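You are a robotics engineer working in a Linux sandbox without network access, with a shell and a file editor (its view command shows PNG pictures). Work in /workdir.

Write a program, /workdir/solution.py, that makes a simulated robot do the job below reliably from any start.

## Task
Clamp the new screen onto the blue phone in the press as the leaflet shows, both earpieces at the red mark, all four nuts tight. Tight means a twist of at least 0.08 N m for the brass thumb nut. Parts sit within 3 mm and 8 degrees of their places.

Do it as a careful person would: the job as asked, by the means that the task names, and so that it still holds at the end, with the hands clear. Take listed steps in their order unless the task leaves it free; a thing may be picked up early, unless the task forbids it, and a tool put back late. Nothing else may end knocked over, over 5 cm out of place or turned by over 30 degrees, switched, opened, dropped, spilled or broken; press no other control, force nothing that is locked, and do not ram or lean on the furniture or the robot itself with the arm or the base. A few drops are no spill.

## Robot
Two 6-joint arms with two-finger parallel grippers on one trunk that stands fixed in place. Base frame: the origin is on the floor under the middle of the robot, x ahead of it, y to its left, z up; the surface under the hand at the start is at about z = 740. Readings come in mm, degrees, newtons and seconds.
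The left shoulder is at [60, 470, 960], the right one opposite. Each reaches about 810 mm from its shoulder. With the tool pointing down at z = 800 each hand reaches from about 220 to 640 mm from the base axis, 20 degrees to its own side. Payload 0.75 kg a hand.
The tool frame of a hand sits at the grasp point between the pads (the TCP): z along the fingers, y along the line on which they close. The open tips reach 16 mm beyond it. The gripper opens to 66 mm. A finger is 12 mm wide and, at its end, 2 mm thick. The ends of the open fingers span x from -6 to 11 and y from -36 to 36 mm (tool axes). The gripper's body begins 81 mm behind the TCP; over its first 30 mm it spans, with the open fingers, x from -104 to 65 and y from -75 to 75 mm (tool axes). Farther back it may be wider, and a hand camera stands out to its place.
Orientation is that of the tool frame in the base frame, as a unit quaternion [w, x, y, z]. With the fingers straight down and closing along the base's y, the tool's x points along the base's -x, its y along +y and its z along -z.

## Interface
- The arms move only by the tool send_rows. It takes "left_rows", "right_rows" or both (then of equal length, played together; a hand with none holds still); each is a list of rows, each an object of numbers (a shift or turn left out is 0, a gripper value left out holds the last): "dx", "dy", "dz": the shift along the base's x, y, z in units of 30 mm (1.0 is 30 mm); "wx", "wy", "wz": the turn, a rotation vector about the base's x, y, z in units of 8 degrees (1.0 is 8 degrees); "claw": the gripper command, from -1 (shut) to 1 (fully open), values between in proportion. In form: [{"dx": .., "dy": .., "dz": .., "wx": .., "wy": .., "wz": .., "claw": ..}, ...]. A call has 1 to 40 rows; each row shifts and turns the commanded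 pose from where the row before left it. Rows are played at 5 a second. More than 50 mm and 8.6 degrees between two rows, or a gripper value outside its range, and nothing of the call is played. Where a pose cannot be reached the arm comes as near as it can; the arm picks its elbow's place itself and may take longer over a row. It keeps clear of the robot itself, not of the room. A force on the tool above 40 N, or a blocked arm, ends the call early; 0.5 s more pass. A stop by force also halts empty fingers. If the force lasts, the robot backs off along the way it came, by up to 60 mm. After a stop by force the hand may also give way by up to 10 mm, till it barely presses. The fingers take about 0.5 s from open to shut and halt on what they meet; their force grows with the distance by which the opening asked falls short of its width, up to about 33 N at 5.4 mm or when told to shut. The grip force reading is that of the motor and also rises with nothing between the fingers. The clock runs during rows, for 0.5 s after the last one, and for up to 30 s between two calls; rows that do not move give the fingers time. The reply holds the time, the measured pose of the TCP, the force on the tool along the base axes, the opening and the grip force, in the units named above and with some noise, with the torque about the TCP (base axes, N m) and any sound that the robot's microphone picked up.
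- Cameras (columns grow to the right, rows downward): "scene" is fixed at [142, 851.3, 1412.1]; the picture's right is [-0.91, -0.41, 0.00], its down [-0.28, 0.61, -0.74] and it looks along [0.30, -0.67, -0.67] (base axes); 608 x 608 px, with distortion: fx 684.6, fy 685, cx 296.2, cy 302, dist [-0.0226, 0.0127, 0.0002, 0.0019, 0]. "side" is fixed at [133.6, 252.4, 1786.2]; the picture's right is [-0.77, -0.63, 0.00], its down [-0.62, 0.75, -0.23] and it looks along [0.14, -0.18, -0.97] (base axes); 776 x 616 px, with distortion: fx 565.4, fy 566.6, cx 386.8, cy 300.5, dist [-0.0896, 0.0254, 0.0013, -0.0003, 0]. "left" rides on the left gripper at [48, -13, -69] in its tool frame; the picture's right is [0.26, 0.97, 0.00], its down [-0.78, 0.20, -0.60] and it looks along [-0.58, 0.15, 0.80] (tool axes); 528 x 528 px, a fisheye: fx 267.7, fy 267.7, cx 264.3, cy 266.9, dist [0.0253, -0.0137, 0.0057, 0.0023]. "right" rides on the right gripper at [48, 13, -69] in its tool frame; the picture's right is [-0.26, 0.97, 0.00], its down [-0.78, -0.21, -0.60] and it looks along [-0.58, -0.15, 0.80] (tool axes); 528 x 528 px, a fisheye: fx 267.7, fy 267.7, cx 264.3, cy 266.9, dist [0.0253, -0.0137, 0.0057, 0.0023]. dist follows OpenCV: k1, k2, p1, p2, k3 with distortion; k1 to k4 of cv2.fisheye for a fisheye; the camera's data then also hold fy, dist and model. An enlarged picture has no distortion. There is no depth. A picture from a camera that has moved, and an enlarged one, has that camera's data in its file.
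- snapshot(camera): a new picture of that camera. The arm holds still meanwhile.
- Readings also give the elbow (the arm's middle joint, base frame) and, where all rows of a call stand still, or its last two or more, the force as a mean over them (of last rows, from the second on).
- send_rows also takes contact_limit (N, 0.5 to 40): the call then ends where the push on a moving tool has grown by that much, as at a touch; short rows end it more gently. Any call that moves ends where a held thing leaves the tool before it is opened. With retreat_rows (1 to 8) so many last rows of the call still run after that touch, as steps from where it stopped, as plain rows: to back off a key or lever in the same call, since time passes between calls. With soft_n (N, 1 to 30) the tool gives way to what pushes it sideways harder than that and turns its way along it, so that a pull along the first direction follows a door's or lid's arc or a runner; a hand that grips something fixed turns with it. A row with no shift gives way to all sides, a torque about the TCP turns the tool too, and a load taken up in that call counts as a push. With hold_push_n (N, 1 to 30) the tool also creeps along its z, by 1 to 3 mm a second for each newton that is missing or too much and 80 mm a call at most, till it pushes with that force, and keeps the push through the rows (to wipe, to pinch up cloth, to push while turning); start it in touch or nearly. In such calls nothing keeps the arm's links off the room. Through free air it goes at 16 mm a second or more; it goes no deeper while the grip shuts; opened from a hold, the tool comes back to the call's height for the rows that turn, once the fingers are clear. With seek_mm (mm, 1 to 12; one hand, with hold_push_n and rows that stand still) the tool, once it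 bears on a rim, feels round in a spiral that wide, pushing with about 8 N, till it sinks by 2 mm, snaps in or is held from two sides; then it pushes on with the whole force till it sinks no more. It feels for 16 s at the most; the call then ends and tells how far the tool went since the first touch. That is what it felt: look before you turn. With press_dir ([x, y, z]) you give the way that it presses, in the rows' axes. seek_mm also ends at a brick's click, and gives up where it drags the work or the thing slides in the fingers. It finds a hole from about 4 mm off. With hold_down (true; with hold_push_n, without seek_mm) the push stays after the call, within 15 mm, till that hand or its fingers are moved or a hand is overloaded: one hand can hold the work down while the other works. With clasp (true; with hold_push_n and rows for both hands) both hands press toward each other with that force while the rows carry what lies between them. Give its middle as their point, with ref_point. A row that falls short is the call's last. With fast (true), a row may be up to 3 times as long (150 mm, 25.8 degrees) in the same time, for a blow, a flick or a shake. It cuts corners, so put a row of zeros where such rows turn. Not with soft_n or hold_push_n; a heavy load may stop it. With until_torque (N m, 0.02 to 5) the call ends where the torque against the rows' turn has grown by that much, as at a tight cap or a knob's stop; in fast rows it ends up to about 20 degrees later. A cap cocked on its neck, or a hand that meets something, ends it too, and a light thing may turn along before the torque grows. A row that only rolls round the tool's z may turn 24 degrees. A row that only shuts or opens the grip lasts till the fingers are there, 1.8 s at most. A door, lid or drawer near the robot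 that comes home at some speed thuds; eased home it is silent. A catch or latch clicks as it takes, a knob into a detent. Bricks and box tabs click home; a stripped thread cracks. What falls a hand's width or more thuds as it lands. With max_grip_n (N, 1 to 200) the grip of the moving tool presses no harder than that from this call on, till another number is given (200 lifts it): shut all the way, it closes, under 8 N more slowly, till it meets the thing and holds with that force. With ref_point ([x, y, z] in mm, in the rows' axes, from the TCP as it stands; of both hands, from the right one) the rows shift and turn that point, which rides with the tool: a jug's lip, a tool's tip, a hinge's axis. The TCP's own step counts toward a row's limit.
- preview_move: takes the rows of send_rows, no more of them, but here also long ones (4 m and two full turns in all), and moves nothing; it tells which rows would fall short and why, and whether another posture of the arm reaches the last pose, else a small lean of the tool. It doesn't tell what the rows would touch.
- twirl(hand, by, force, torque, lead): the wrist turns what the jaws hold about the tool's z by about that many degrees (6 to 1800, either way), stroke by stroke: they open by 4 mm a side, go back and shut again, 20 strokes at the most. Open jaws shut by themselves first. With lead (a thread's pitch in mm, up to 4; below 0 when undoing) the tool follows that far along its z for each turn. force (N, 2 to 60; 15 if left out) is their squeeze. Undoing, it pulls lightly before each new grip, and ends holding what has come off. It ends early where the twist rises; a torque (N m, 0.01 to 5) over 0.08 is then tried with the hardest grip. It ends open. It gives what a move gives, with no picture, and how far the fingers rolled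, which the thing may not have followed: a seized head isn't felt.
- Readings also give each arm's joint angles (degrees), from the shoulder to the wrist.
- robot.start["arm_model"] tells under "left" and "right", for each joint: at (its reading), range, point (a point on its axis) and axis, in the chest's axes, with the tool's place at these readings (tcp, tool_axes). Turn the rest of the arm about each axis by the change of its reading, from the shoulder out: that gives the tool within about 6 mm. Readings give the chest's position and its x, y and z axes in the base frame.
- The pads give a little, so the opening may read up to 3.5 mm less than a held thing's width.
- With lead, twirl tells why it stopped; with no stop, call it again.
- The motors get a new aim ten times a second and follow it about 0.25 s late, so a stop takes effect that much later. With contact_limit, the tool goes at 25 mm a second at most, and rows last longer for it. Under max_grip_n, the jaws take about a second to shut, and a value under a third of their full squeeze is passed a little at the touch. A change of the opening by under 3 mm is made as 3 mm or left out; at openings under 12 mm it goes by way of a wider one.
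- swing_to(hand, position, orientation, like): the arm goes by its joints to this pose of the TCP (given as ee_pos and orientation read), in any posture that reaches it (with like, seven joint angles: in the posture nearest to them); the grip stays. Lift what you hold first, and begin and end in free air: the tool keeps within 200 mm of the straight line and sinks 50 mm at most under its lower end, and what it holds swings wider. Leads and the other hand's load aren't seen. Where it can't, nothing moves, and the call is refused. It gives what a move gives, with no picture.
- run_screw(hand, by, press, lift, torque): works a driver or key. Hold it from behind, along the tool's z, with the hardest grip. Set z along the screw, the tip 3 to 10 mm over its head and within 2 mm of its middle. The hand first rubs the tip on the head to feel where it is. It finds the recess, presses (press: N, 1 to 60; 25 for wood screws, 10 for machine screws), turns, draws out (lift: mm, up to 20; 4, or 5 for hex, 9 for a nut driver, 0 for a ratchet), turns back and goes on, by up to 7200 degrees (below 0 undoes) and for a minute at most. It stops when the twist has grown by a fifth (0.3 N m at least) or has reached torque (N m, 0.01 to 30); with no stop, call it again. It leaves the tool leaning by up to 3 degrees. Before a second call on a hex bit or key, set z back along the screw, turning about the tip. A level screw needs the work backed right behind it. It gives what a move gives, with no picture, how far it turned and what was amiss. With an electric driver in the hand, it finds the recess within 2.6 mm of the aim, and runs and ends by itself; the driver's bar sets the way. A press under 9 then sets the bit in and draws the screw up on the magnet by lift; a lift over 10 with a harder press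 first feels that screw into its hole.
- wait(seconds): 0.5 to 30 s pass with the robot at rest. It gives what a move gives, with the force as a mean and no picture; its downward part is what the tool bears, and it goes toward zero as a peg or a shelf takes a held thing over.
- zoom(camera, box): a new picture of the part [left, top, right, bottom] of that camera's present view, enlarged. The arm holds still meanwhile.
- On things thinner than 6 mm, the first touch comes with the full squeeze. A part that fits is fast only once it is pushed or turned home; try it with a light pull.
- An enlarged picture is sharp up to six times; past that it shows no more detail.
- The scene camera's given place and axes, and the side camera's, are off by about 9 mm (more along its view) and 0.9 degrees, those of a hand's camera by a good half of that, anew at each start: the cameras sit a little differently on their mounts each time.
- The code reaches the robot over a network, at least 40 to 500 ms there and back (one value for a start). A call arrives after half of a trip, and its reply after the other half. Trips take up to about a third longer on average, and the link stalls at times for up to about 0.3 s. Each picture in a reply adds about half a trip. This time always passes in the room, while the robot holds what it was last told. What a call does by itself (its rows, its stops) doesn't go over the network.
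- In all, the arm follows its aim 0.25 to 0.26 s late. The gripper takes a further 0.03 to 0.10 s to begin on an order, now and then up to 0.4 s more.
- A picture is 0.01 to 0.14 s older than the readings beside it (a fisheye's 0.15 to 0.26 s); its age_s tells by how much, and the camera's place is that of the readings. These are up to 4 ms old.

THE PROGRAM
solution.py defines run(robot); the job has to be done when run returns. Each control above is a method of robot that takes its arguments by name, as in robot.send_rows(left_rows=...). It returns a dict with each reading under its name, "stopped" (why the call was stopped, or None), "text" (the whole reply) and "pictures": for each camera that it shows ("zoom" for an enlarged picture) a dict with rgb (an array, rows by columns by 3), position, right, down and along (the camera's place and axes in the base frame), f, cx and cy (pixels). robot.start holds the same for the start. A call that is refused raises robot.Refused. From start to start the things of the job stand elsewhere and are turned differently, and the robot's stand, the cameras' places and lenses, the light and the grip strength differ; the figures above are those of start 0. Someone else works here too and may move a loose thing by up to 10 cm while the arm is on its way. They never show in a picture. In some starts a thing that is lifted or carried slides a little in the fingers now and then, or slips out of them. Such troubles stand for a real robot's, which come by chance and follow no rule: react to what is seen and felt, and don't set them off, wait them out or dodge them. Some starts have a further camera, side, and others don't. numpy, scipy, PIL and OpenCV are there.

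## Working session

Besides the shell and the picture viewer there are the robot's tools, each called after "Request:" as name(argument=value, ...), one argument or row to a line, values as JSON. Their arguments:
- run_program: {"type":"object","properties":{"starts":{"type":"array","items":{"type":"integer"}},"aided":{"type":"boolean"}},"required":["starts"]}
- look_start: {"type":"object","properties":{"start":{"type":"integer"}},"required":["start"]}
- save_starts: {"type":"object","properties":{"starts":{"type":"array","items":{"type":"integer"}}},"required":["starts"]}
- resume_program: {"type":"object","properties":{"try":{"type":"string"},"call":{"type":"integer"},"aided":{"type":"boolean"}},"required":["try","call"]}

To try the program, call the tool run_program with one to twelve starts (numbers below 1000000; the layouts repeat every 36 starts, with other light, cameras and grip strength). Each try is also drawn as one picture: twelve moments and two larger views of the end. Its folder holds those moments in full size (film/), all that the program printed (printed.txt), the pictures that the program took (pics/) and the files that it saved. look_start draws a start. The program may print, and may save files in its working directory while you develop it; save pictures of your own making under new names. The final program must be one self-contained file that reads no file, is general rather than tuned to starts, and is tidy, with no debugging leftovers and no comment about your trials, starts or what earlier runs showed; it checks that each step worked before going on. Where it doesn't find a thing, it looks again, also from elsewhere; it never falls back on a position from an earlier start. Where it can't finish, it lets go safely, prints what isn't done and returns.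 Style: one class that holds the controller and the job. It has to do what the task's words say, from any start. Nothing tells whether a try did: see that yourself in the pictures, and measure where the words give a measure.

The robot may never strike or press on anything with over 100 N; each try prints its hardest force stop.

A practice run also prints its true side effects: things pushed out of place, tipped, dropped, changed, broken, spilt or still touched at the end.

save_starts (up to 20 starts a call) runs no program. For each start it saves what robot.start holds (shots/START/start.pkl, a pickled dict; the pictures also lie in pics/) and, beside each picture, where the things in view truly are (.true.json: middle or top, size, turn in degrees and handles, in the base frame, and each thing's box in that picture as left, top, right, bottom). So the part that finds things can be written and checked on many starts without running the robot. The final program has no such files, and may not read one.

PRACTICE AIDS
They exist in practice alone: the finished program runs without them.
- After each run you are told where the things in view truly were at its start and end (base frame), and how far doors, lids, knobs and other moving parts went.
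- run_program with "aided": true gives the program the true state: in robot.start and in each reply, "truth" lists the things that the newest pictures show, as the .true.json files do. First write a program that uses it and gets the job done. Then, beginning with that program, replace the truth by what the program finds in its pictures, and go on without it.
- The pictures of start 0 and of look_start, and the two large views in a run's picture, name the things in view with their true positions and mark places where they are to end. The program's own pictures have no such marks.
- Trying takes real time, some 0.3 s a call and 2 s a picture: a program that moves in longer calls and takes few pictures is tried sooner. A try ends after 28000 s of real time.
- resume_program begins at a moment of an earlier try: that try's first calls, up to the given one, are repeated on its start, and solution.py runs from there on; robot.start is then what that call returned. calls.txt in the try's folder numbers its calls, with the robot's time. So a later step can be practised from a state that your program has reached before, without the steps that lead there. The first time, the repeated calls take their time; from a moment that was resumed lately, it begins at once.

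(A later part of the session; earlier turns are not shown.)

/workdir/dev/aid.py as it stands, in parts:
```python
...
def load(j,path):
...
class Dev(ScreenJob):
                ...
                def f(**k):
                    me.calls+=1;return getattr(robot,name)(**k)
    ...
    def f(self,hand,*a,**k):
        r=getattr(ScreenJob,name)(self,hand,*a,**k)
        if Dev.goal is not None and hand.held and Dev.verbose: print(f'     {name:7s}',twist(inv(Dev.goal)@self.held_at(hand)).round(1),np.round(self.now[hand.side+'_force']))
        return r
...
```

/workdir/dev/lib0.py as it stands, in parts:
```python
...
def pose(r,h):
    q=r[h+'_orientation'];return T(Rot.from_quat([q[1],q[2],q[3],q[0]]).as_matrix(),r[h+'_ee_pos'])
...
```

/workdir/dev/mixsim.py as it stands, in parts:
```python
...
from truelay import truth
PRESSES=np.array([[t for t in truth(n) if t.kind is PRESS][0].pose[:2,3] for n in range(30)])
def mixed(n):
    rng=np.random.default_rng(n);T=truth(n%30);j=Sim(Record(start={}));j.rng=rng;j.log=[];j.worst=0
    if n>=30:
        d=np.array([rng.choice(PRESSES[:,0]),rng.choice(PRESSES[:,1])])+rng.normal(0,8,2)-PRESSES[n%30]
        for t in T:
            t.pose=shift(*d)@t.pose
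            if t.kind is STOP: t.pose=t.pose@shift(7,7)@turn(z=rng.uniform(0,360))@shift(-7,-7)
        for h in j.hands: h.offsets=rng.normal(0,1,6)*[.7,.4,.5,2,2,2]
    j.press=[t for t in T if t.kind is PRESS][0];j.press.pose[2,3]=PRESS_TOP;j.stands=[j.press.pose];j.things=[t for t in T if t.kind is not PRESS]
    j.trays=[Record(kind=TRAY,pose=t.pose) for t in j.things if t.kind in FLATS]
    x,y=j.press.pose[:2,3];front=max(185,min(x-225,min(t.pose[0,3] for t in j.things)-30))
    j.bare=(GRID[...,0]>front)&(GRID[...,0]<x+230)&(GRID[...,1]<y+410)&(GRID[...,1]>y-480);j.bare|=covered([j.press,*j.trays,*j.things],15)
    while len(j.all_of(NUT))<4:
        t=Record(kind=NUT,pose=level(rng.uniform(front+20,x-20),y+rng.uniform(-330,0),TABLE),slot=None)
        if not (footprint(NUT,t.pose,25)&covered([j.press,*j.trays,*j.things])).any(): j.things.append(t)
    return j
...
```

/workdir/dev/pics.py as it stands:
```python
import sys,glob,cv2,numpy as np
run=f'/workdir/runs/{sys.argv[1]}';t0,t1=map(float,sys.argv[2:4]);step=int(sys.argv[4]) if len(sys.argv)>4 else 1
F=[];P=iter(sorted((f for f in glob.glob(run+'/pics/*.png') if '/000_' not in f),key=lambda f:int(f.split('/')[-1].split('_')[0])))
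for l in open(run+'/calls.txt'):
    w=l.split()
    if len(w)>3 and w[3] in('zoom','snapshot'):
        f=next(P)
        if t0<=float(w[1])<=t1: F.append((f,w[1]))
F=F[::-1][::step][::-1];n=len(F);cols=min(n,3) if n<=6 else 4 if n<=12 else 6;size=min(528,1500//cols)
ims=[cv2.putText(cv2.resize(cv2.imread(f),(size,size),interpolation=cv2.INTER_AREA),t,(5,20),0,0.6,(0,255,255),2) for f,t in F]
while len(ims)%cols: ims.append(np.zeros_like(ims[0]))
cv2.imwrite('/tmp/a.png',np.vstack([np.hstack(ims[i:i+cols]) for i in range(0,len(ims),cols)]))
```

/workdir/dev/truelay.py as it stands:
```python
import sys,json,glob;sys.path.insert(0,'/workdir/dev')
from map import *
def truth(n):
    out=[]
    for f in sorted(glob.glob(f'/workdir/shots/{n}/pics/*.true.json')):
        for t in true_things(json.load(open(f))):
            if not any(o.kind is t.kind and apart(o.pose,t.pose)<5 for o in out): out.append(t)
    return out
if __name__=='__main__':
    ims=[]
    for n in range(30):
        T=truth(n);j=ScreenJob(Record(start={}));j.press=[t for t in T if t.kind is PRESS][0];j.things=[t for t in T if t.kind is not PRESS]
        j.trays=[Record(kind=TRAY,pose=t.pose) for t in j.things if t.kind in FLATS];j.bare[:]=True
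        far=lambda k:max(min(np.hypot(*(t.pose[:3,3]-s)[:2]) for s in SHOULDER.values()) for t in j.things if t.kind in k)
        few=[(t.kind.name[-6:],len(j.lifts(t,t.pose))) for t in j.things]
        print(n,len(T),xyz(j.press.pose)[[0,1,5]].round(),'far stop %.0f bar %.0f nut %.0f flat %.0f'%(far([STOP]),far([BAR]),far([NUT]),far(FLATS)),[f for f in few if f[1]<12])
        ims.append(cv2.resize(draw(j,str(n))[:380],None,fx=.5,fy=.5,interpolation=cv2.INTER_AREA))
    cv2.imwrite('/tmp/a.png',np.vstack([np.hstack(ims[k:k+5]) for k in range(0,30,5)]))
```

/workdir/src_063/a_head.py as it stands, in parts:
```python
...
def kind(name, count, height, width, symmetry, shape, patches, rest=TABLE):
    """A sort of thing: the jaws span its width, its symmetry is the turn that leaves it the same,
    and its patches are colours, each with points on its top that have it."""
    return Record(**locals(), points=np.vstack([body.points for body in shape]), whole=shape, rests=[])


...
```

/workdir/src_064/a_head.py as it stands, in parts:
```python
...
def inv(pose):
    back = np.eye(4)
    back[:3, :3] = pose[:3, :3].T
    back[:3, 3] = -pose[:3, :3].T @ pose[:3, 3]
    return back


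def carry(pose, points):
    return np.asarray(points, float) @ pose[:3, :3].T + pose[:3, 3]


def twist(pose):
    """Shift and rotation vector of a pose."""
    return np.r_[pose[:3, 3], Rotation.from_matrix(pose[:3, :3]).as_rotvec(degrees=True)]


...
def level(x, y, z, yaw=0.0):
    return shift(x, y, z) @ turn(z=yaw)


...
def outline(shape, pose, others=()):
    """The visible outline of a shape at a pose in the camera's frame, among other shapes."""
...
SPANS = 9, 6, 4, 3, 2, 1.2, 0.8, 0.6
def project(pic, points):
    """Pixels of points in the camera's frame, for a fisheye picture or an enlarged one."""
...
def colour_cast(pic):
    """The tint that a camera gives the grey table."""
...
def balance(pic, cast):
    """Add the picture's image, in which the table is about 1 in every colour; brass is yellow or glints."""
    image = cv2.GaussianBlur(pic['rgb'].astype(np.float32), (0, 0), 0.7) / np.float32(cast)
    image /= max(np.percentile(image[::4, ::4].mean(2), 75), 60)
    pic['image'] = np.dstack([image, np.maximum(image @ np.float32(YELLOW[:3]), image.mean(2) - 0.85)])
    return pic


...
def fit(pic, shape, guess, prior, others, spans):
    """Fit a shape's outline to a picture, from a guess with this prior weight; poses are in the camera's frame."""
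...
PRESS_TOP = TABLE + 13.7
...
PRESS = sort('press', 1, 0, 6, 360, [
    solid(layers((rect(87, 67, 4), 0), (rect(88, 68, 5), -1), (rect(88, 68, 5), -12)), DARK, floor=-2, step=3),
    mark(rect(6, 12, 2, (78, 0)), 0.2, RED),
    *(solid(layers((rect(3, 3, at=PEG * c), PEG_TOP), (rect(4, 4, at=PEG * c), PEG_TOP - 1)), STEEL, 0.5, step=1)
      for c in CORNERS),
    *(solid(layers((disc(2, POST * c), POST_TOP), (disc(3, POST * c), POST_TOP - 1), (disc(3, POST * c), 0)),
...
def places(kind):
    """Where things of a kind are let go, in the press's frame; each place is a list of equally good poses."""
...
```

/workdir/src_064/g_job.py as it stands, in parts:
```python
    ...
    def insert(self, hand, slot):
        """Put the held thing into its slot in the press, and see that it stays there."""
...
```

View /tmp/a.png

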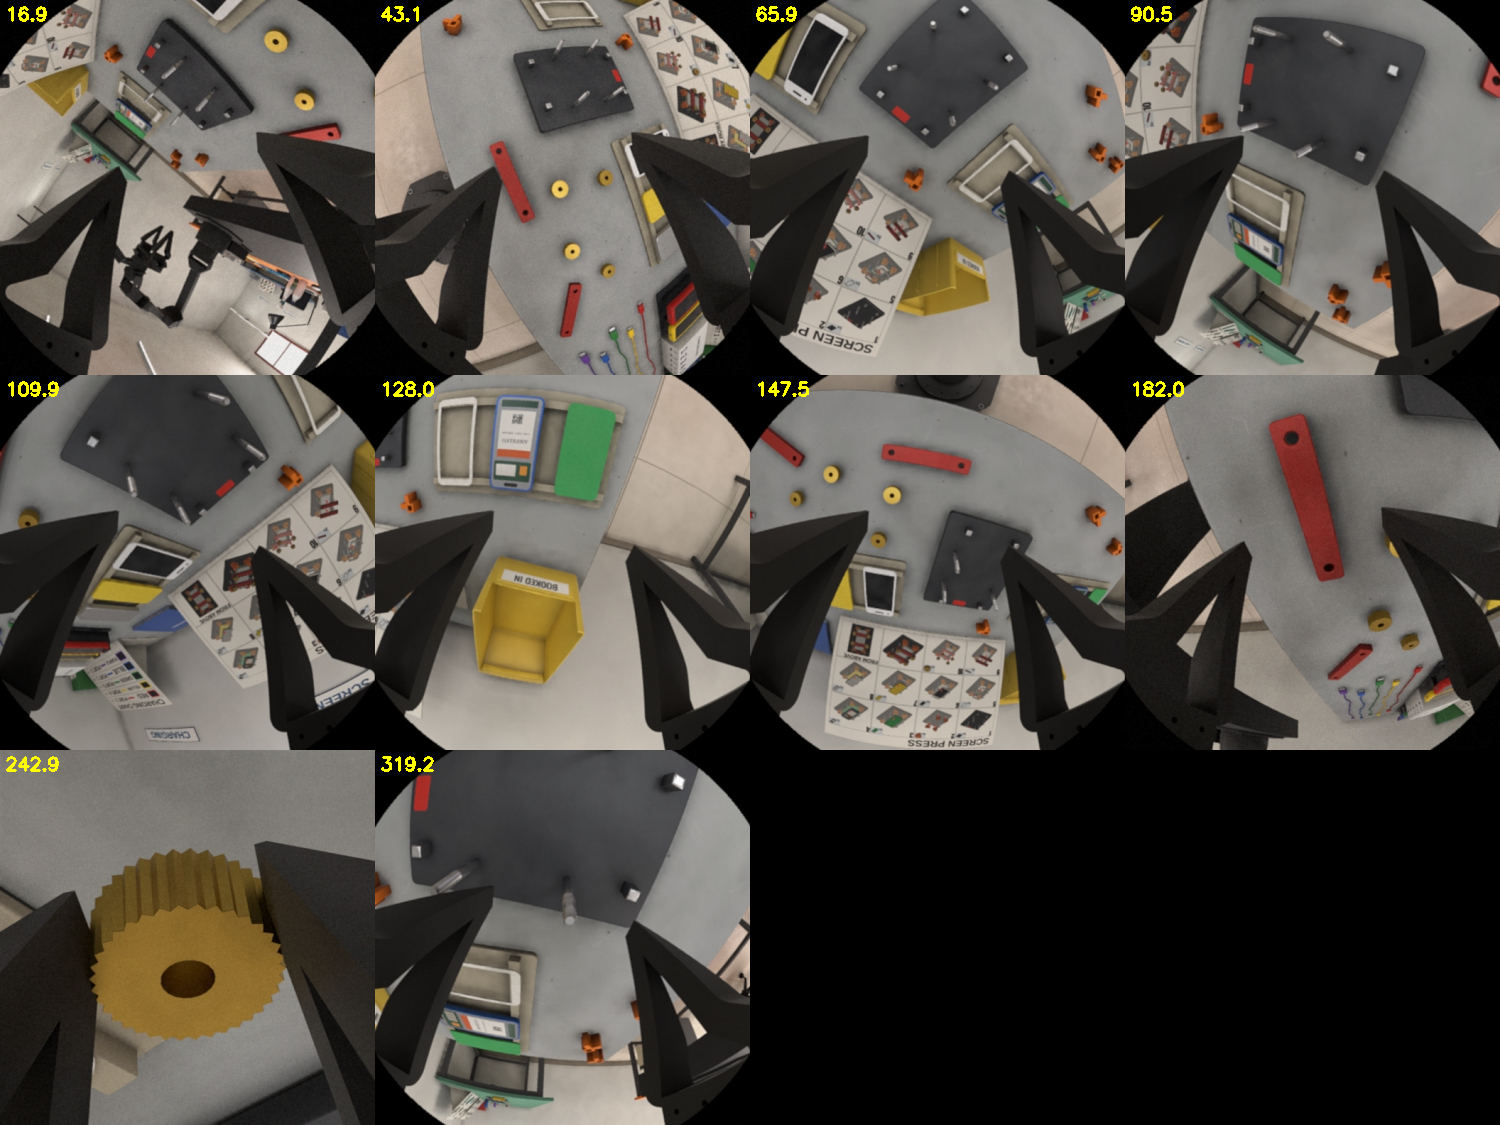

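```bash
cd /workdir; sed -i 's/range(30)\])/range(36)])/; s/truth(n%30)/truth(n%36)/; s/n>=30/n>=36/; s/PRESSES\[n%30\]/PRESSES[n%36]/' dev/mixsim.py; time python3 dev/mixsim.py 33,28 v
```

```text
33 ok (514,150,0) moves 33 worst 235 back 4 cpu 173: screR235>/42 barL53> nutR76> nutR60> PULLl(485,150,11) nutR46> nutR47> PULLl(433,117,-1) PULLl(385,66,6) PULLr(395,1,-6) stopL15 stopL18 stopL28 stopL72/28 padL26 phonL26 bezeL14 screR57 padR127>/21 padR26 platR58 barL13 barR29 nutR10 nutR10 nutR87> nutL10 nutR91> nutL10 PULLl(417,60,12) PULLl(414,116,-3) PULLl(449,131,-2) PULLl(511,152,4)
28 ok (549,140,0) moves 27 worst 263 back 5 cpu 148: stopL49> screL263>/49 barL50> PULLl(503,178,-18) stopL13 stopL16 stopL22 stopL34 padL26 phonL26 bezeL14 screL48 nutL42> padR132>/28 padL26 platR61> platL10 barL13 barR48> barL13 nutL10 nutL10 nutR58> nutL10 nutR43> nutL10 PULLl(547,136,-15)
real	2m54.631s
user	5m21.539s
sys	0m0.140s
```

```bash
cd /workdir; python3 dev/pics.py 064_start33 160 720 1; awk '$2>160 && $2<720 && ($4=="zoom"||$4=="snapshot")' runs/064_start33/calls.txt | wc -l
```

```text
28
```

View /tmp/a.png

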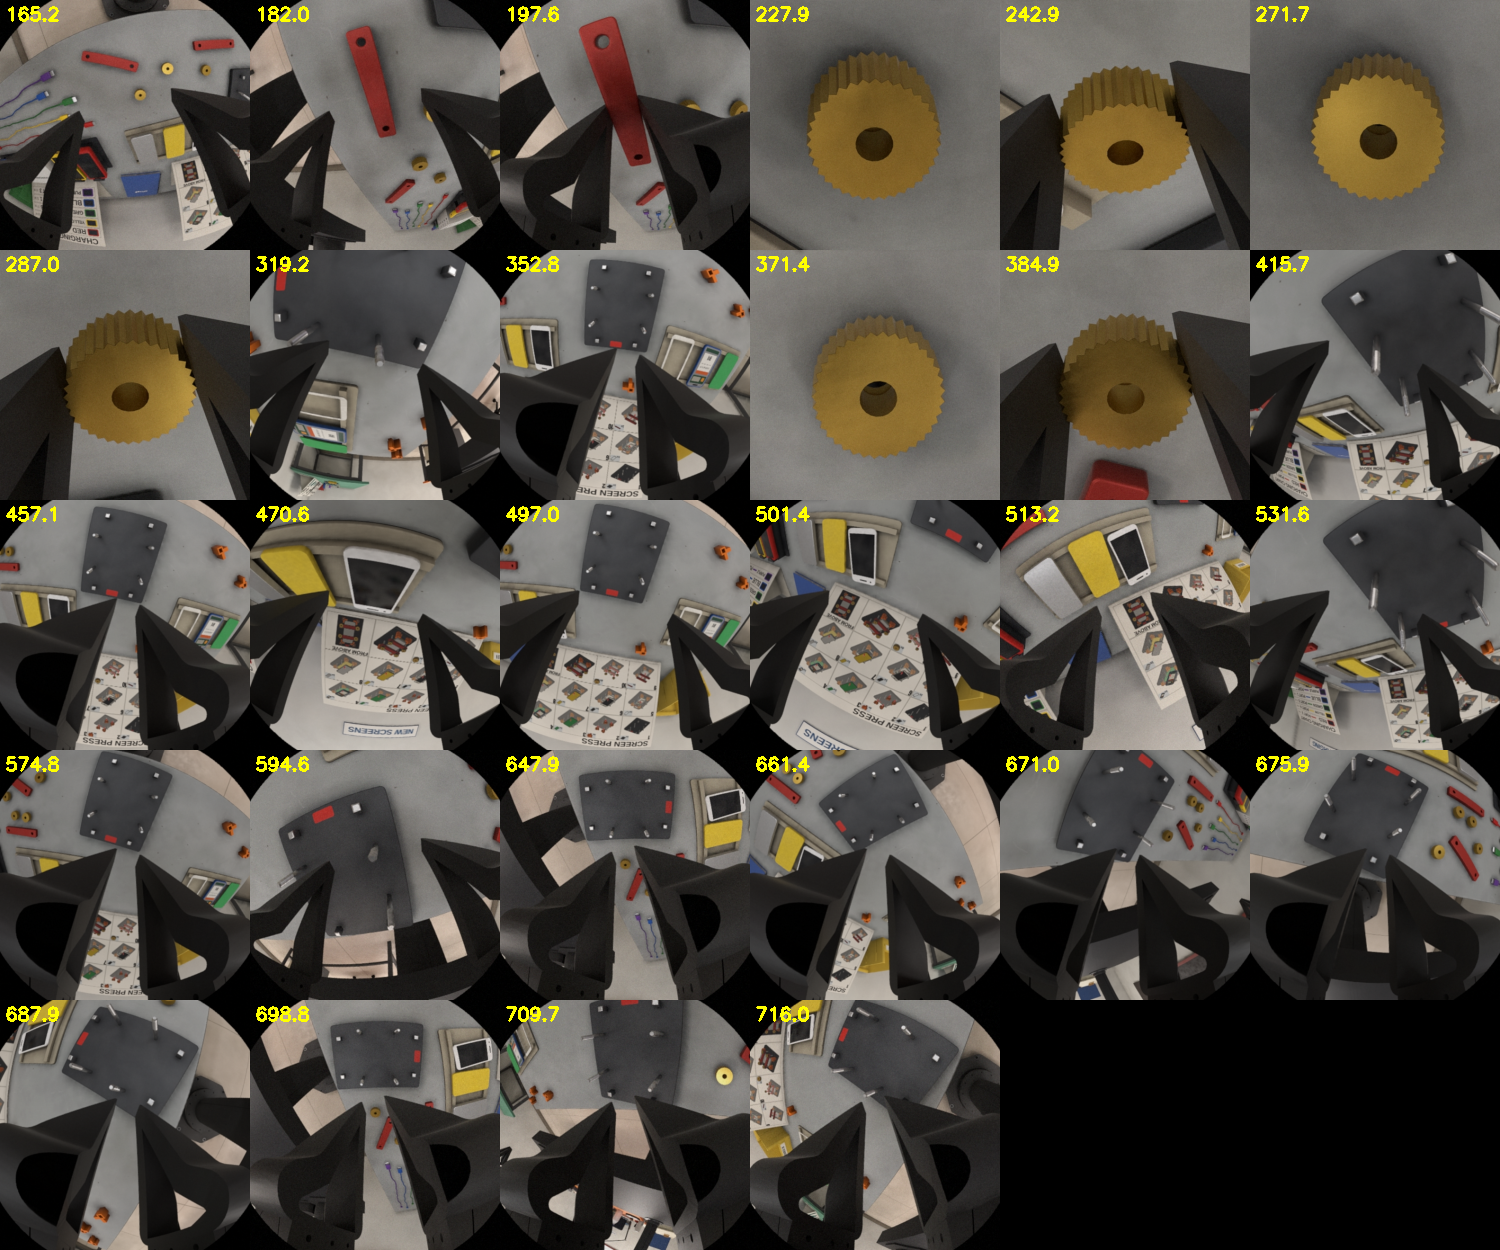

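```bash
cd /workdir; cat runs/064_start35/printed.txt | cut -c1-150; python3 dev/pics.py 064_start35 770 900 1; cat dev/map.py | head -40; ls runs/064_start35/pics | sed -n 9,14p; cat runs/064_start35/pics/$(ls runs/064_start35/pics | grep json | sed -n 20p)
```

```text
the yellow pad is not in its place; looking again
the left arm does not reach; looking again
the yellow pad has slipped; looking again
the thumb nut has slipped; looking again
the thumb nut is not to be found; looking again
Stopped because the thumb nut is not to be found. Not done: fitting the thumb nuts, tightening the nuts, putting the press back.
import sys;sys.path.insert(0,'/workdir/dev')
from aid import *
COL={'press':(60,60,60),'corner stop':(0,140,255),'clamp bar':(0,0,200),'thumb nut':(0,200,220),'green pad':(0,160,0),'phone':(220,100,0),'bezel':(255,255,255),'screen':(0,0,0),'yellow pad':(0,230,255),'pressure plate':(190,190,190),'tray':(140,170,190)}
def draw(j,title='',extra=()):
    k=0.6;im=np.zeros((int(800*k),int(1200*k),3),np.uint8)
    t=j.table();im[:]=cv2.resize(np.where(t[::-1,::-1,None],(150,150,150),(90,70,70)).astype(np.uint8),im.shape[1::-1],interpolation=0)
    px=lambda p:np.int32(np.c_[600-p[:,1],800-p[:,0]]*k*16)
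    for s in SHOULDER.values(): cv2.circle(im,tuple(int(v) for v in px(s[None])[0]),int(570*k*16),(255,0,255),1,cv2.LINE_AA,4)
    for t in [*j.trays,j.press,*j.things]:
        for b in t.kind.shape:
            if b.opaque: cv2.fillConvexPoly(im,cv2.convexHull(px(carry(t.pose,b.points))),COL[t.kind.name],cv2.LINE_AA,4)
        if t.kind in(PHONE,SCREEN,PRESS): cv2.circle(im,tuple(int(v) for v in px(carry(t.pose,[[54+24*(t.kind is PRESS),0,0]]))[0]),50,(0,0,255),-1,cv2.LINE_AA,4)
    for kind,pose in extra: cv2.polylines(im,[cv2.convexHull(px(carry(pose,kind.shape[0].points)))],True,(0,255,0),1,cv2.LINE_AA,4)
    cv2.putText(im,title,(5,20),0,0.6,(255,255,255),2);return im
def offline(path):
    j=ScreenJob(Record(start={}));load(j,path);return j
if __name__=='__main__':
    cv2.imwrite('/tmp/a.png',np.hstack([draw(offline('/workdir/runs/'+p),p) for p in sys.argv[1:]]))
008_right.json
008_right.png
013_right.json
013_right.png
017_right.json
017_right.png
{"position": [282.8, 348.7, 1008.5], "right": [-0.2049, 0.9774, 0.0509], "down": [0.7804, 0.1318, 0.6112], "along": [0.5908, 0.165, -0.7898], "f": 267.7, "cx": 264.3, "cy": 266.9, "fy": 267.7, "dist": [0.0253, -0.0137, 0.0057, 0.0023], "model": "fisheye", "age_s": 0.213}
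```

View /tmp/a.png

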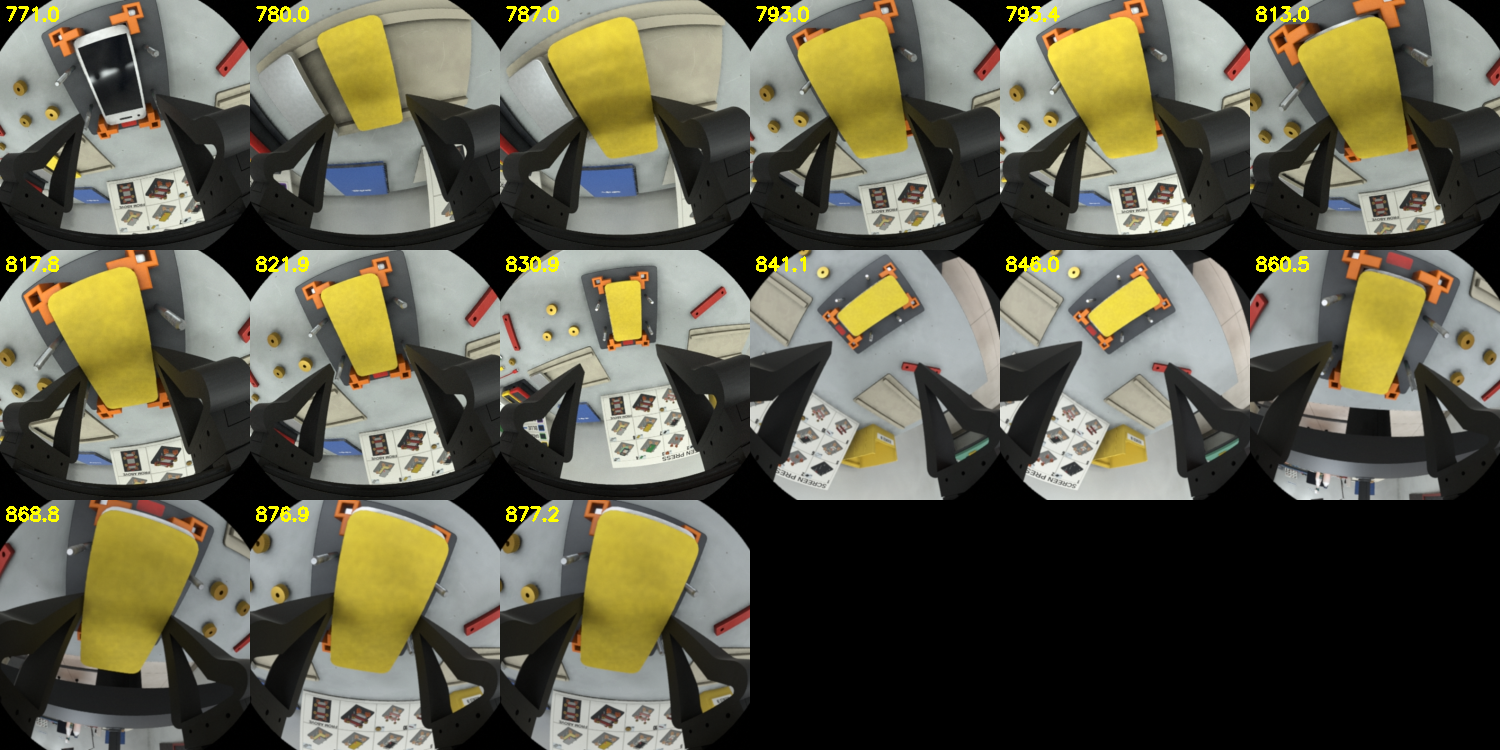

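```bash
cd /workdir; cat > dev/offfit.py <<'E'
"""offfit.py RUN KIND t...: fit press and a part in its slot in a run's own pictures."""
import sys,glob,json;sys.path.insert(0,'/workdir/dev')
from aid import *
def pictures(run):
    run='/workdir/runs/'+run;P=iter(sorted((f for f in glob.glob(run+'/pics/*.png') if '/000_' not in f),key=lambda f:int(f.split('/')[-1].split('_')[0])))
    return {float(l.split()[1]):next(P) for l in open(run+'/calls.txt') if len(l.split())>3 and l.split()[3] in('zoom','snapshot')}
def loadpic(f):
    d=json.load(open(f[:-3]+'json'));d['rgb']=cv2.imread(f)[:,:,::-1].copy();balance(d,colour_cast(d))
    C=np.eye(4);C[:3,:3]=np.array([d['right'],d['down'],d['along']]).T;C[:3,3]=d['position'];return d,C
if __name__=='__main__':
    F=pictures(sys.argv[1]);kind=globals()[sys.argv[2]];x,y,h=map(float,sys.argv[3].split(','));ims=[]
    for t in sys.argv[4:]:
        pic,C=loadpic(F[float(t)]);best=None
        for dx,dy,dz in product((-12,0,12),(-12,0,12),(-10,0,10)):
            s=fit(pic,PRESS.shape,inv(C)@level(x+dx,y+dy,PRESS_TOP+dz,h),np.diag(1/np.array([15,15,15,5,5,5.])**2),[],SPANS)
            if best is None or s.hits>best.hits: best=s
        slot=places(kind)[0][0];g=best.pose@slot
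        for sp in([5,5,1,.4,.4,5],[5,5,3,5,5,5]):
            s=fit(pic,kind.shape,g,np.diag(1/np.array(sp,float)**2),[],[4,3,2,1.2,.8,.6])
            print(t,'press %.2f'%best.share,'part %.2f'%s.share,twist(inv(g)@s.pose).round(1))
        c=project(pic,best.pose[:3,3]).astype(int);im=cv2.resize(pic['rgb'][:,:,::-1],None,fx=3,fy=3,interpolation=cv2.INTER_CUBIC)
        for p in project(pic,carry(g,outline(kind.shape,g).points)): cv2.circle(im,tuple(np.int32((p+.5)*3)),1,(255,0,0),-1)
        x0,y0=np.clip(c*3-[250,400],0,None);ims.append(im[y0:y0+800,x0:x0+500])
    cv2.imwrite('/tmp/a.png',np.hstack(ims))
E
grep -i "press" runs/064_start35/printed.txt | head -3; python3 dev/offfit.py 064_start35 YELLOW_PAD 452,39,4 821.9 830.9 860.5
```

```text
Stopped because the thumb nut is not to be found. Not done: fitting the thumb nuts, tightening the nuts, putting the press back.
821.9 press 0.10 part 0.01 [-0.2  1.4 -0.  -0.  -0.   1.1]
821.9 press 0.10 part 0.01 [-0.2  1.4 -0.  -0.1 -0.   1.2]
830.9 press 0.16 part 0.00 [ 0.  0.  0. -0.  0. -0.]
830.9 press 0.16 part 0.00 [ 0.  0.  0. -0.  0. -0.]
860.5 press 0.21 part 0.09 [ 0.  1.  0.  0.  0. -5.]
860.5 press 0.21 part 0.10 [-0.   0.8  0.5  0.4  1.5 -4.4]
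```

View /tmp/a.png

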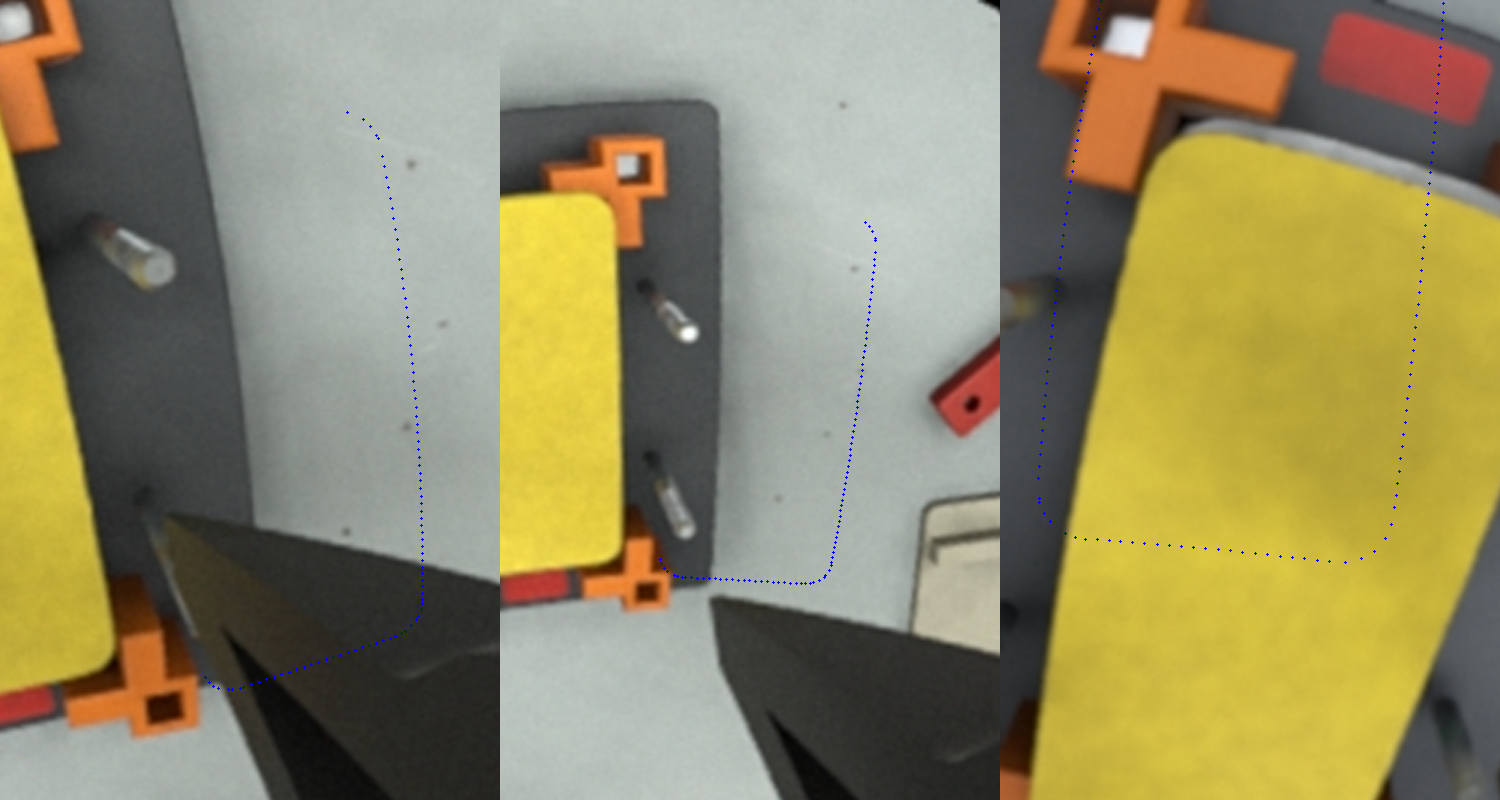

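```bash
cd /workdir; python3 dev/pics.py 064_start35 1490 1560 1; awk '$2>1500 && $2<1556' runs/064_start35/calls.txt | awk '{printf "%s %s %s | ",$1,$2,$4}'; for r in 063 058; do ls -d runs/${r}_* | tr '\n' ' '; done; grep -h -c "thumb nut.*slot" runs/063_*/printed.txt | tr '\n' ' '
```

```text
860 1500.3 swing_to | 861 1505.7 send_rows | 862 1505.9 zoom | 863 1507.4 send_rows | 864 1508.7 send_rows | 865 1509.9 send_rows | 866 1511.2 send_rows | 867 1512.5 send_rows | 868 1514.1 send_rows | 869 1516.2 send_rows | 870 1516.5 zoom | 871 1517.5 swing_to | 872 1520.9 send_rows | 873 1521.1 zoom | 874 1521.5 snapshot | 875 1523.3 send_rows | 876 1524.4 send_rows | 877 1525.7 send_rows | 878 1527.1 send_rows | 879 1528.6 send_rows | 880 1529.6 send_rows | 881 1532.7 send_rows | 882 1535.8 send_rows | 883 1536.0 zoom | 884 1538.6 send_rows | 885 1539.9 send_rows | 886 1541.0 send_rows | 887 1543.8 send_rows | 888 1546.9 send_rows | 889 1547.2 zoom | 890 1548.4 send_rows | 891 1549.8 send_rows | 892 1551.9 send_rows | 893 1553.5 send_rows | 894 1554.4 swing_to | runs/063_start194 runs/063_start195 runs/063_start197 runs/063_start198 runs/063_start200 runs/063_start201 runs/063_start203 runs/063_start205 runs/063_start206 runs/063_start207 runs/063_start208 runs/063_start209 runs/058_start112 runs/058_start158 4 4 4 4 4 4 4 5 5 4 4 4 
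```

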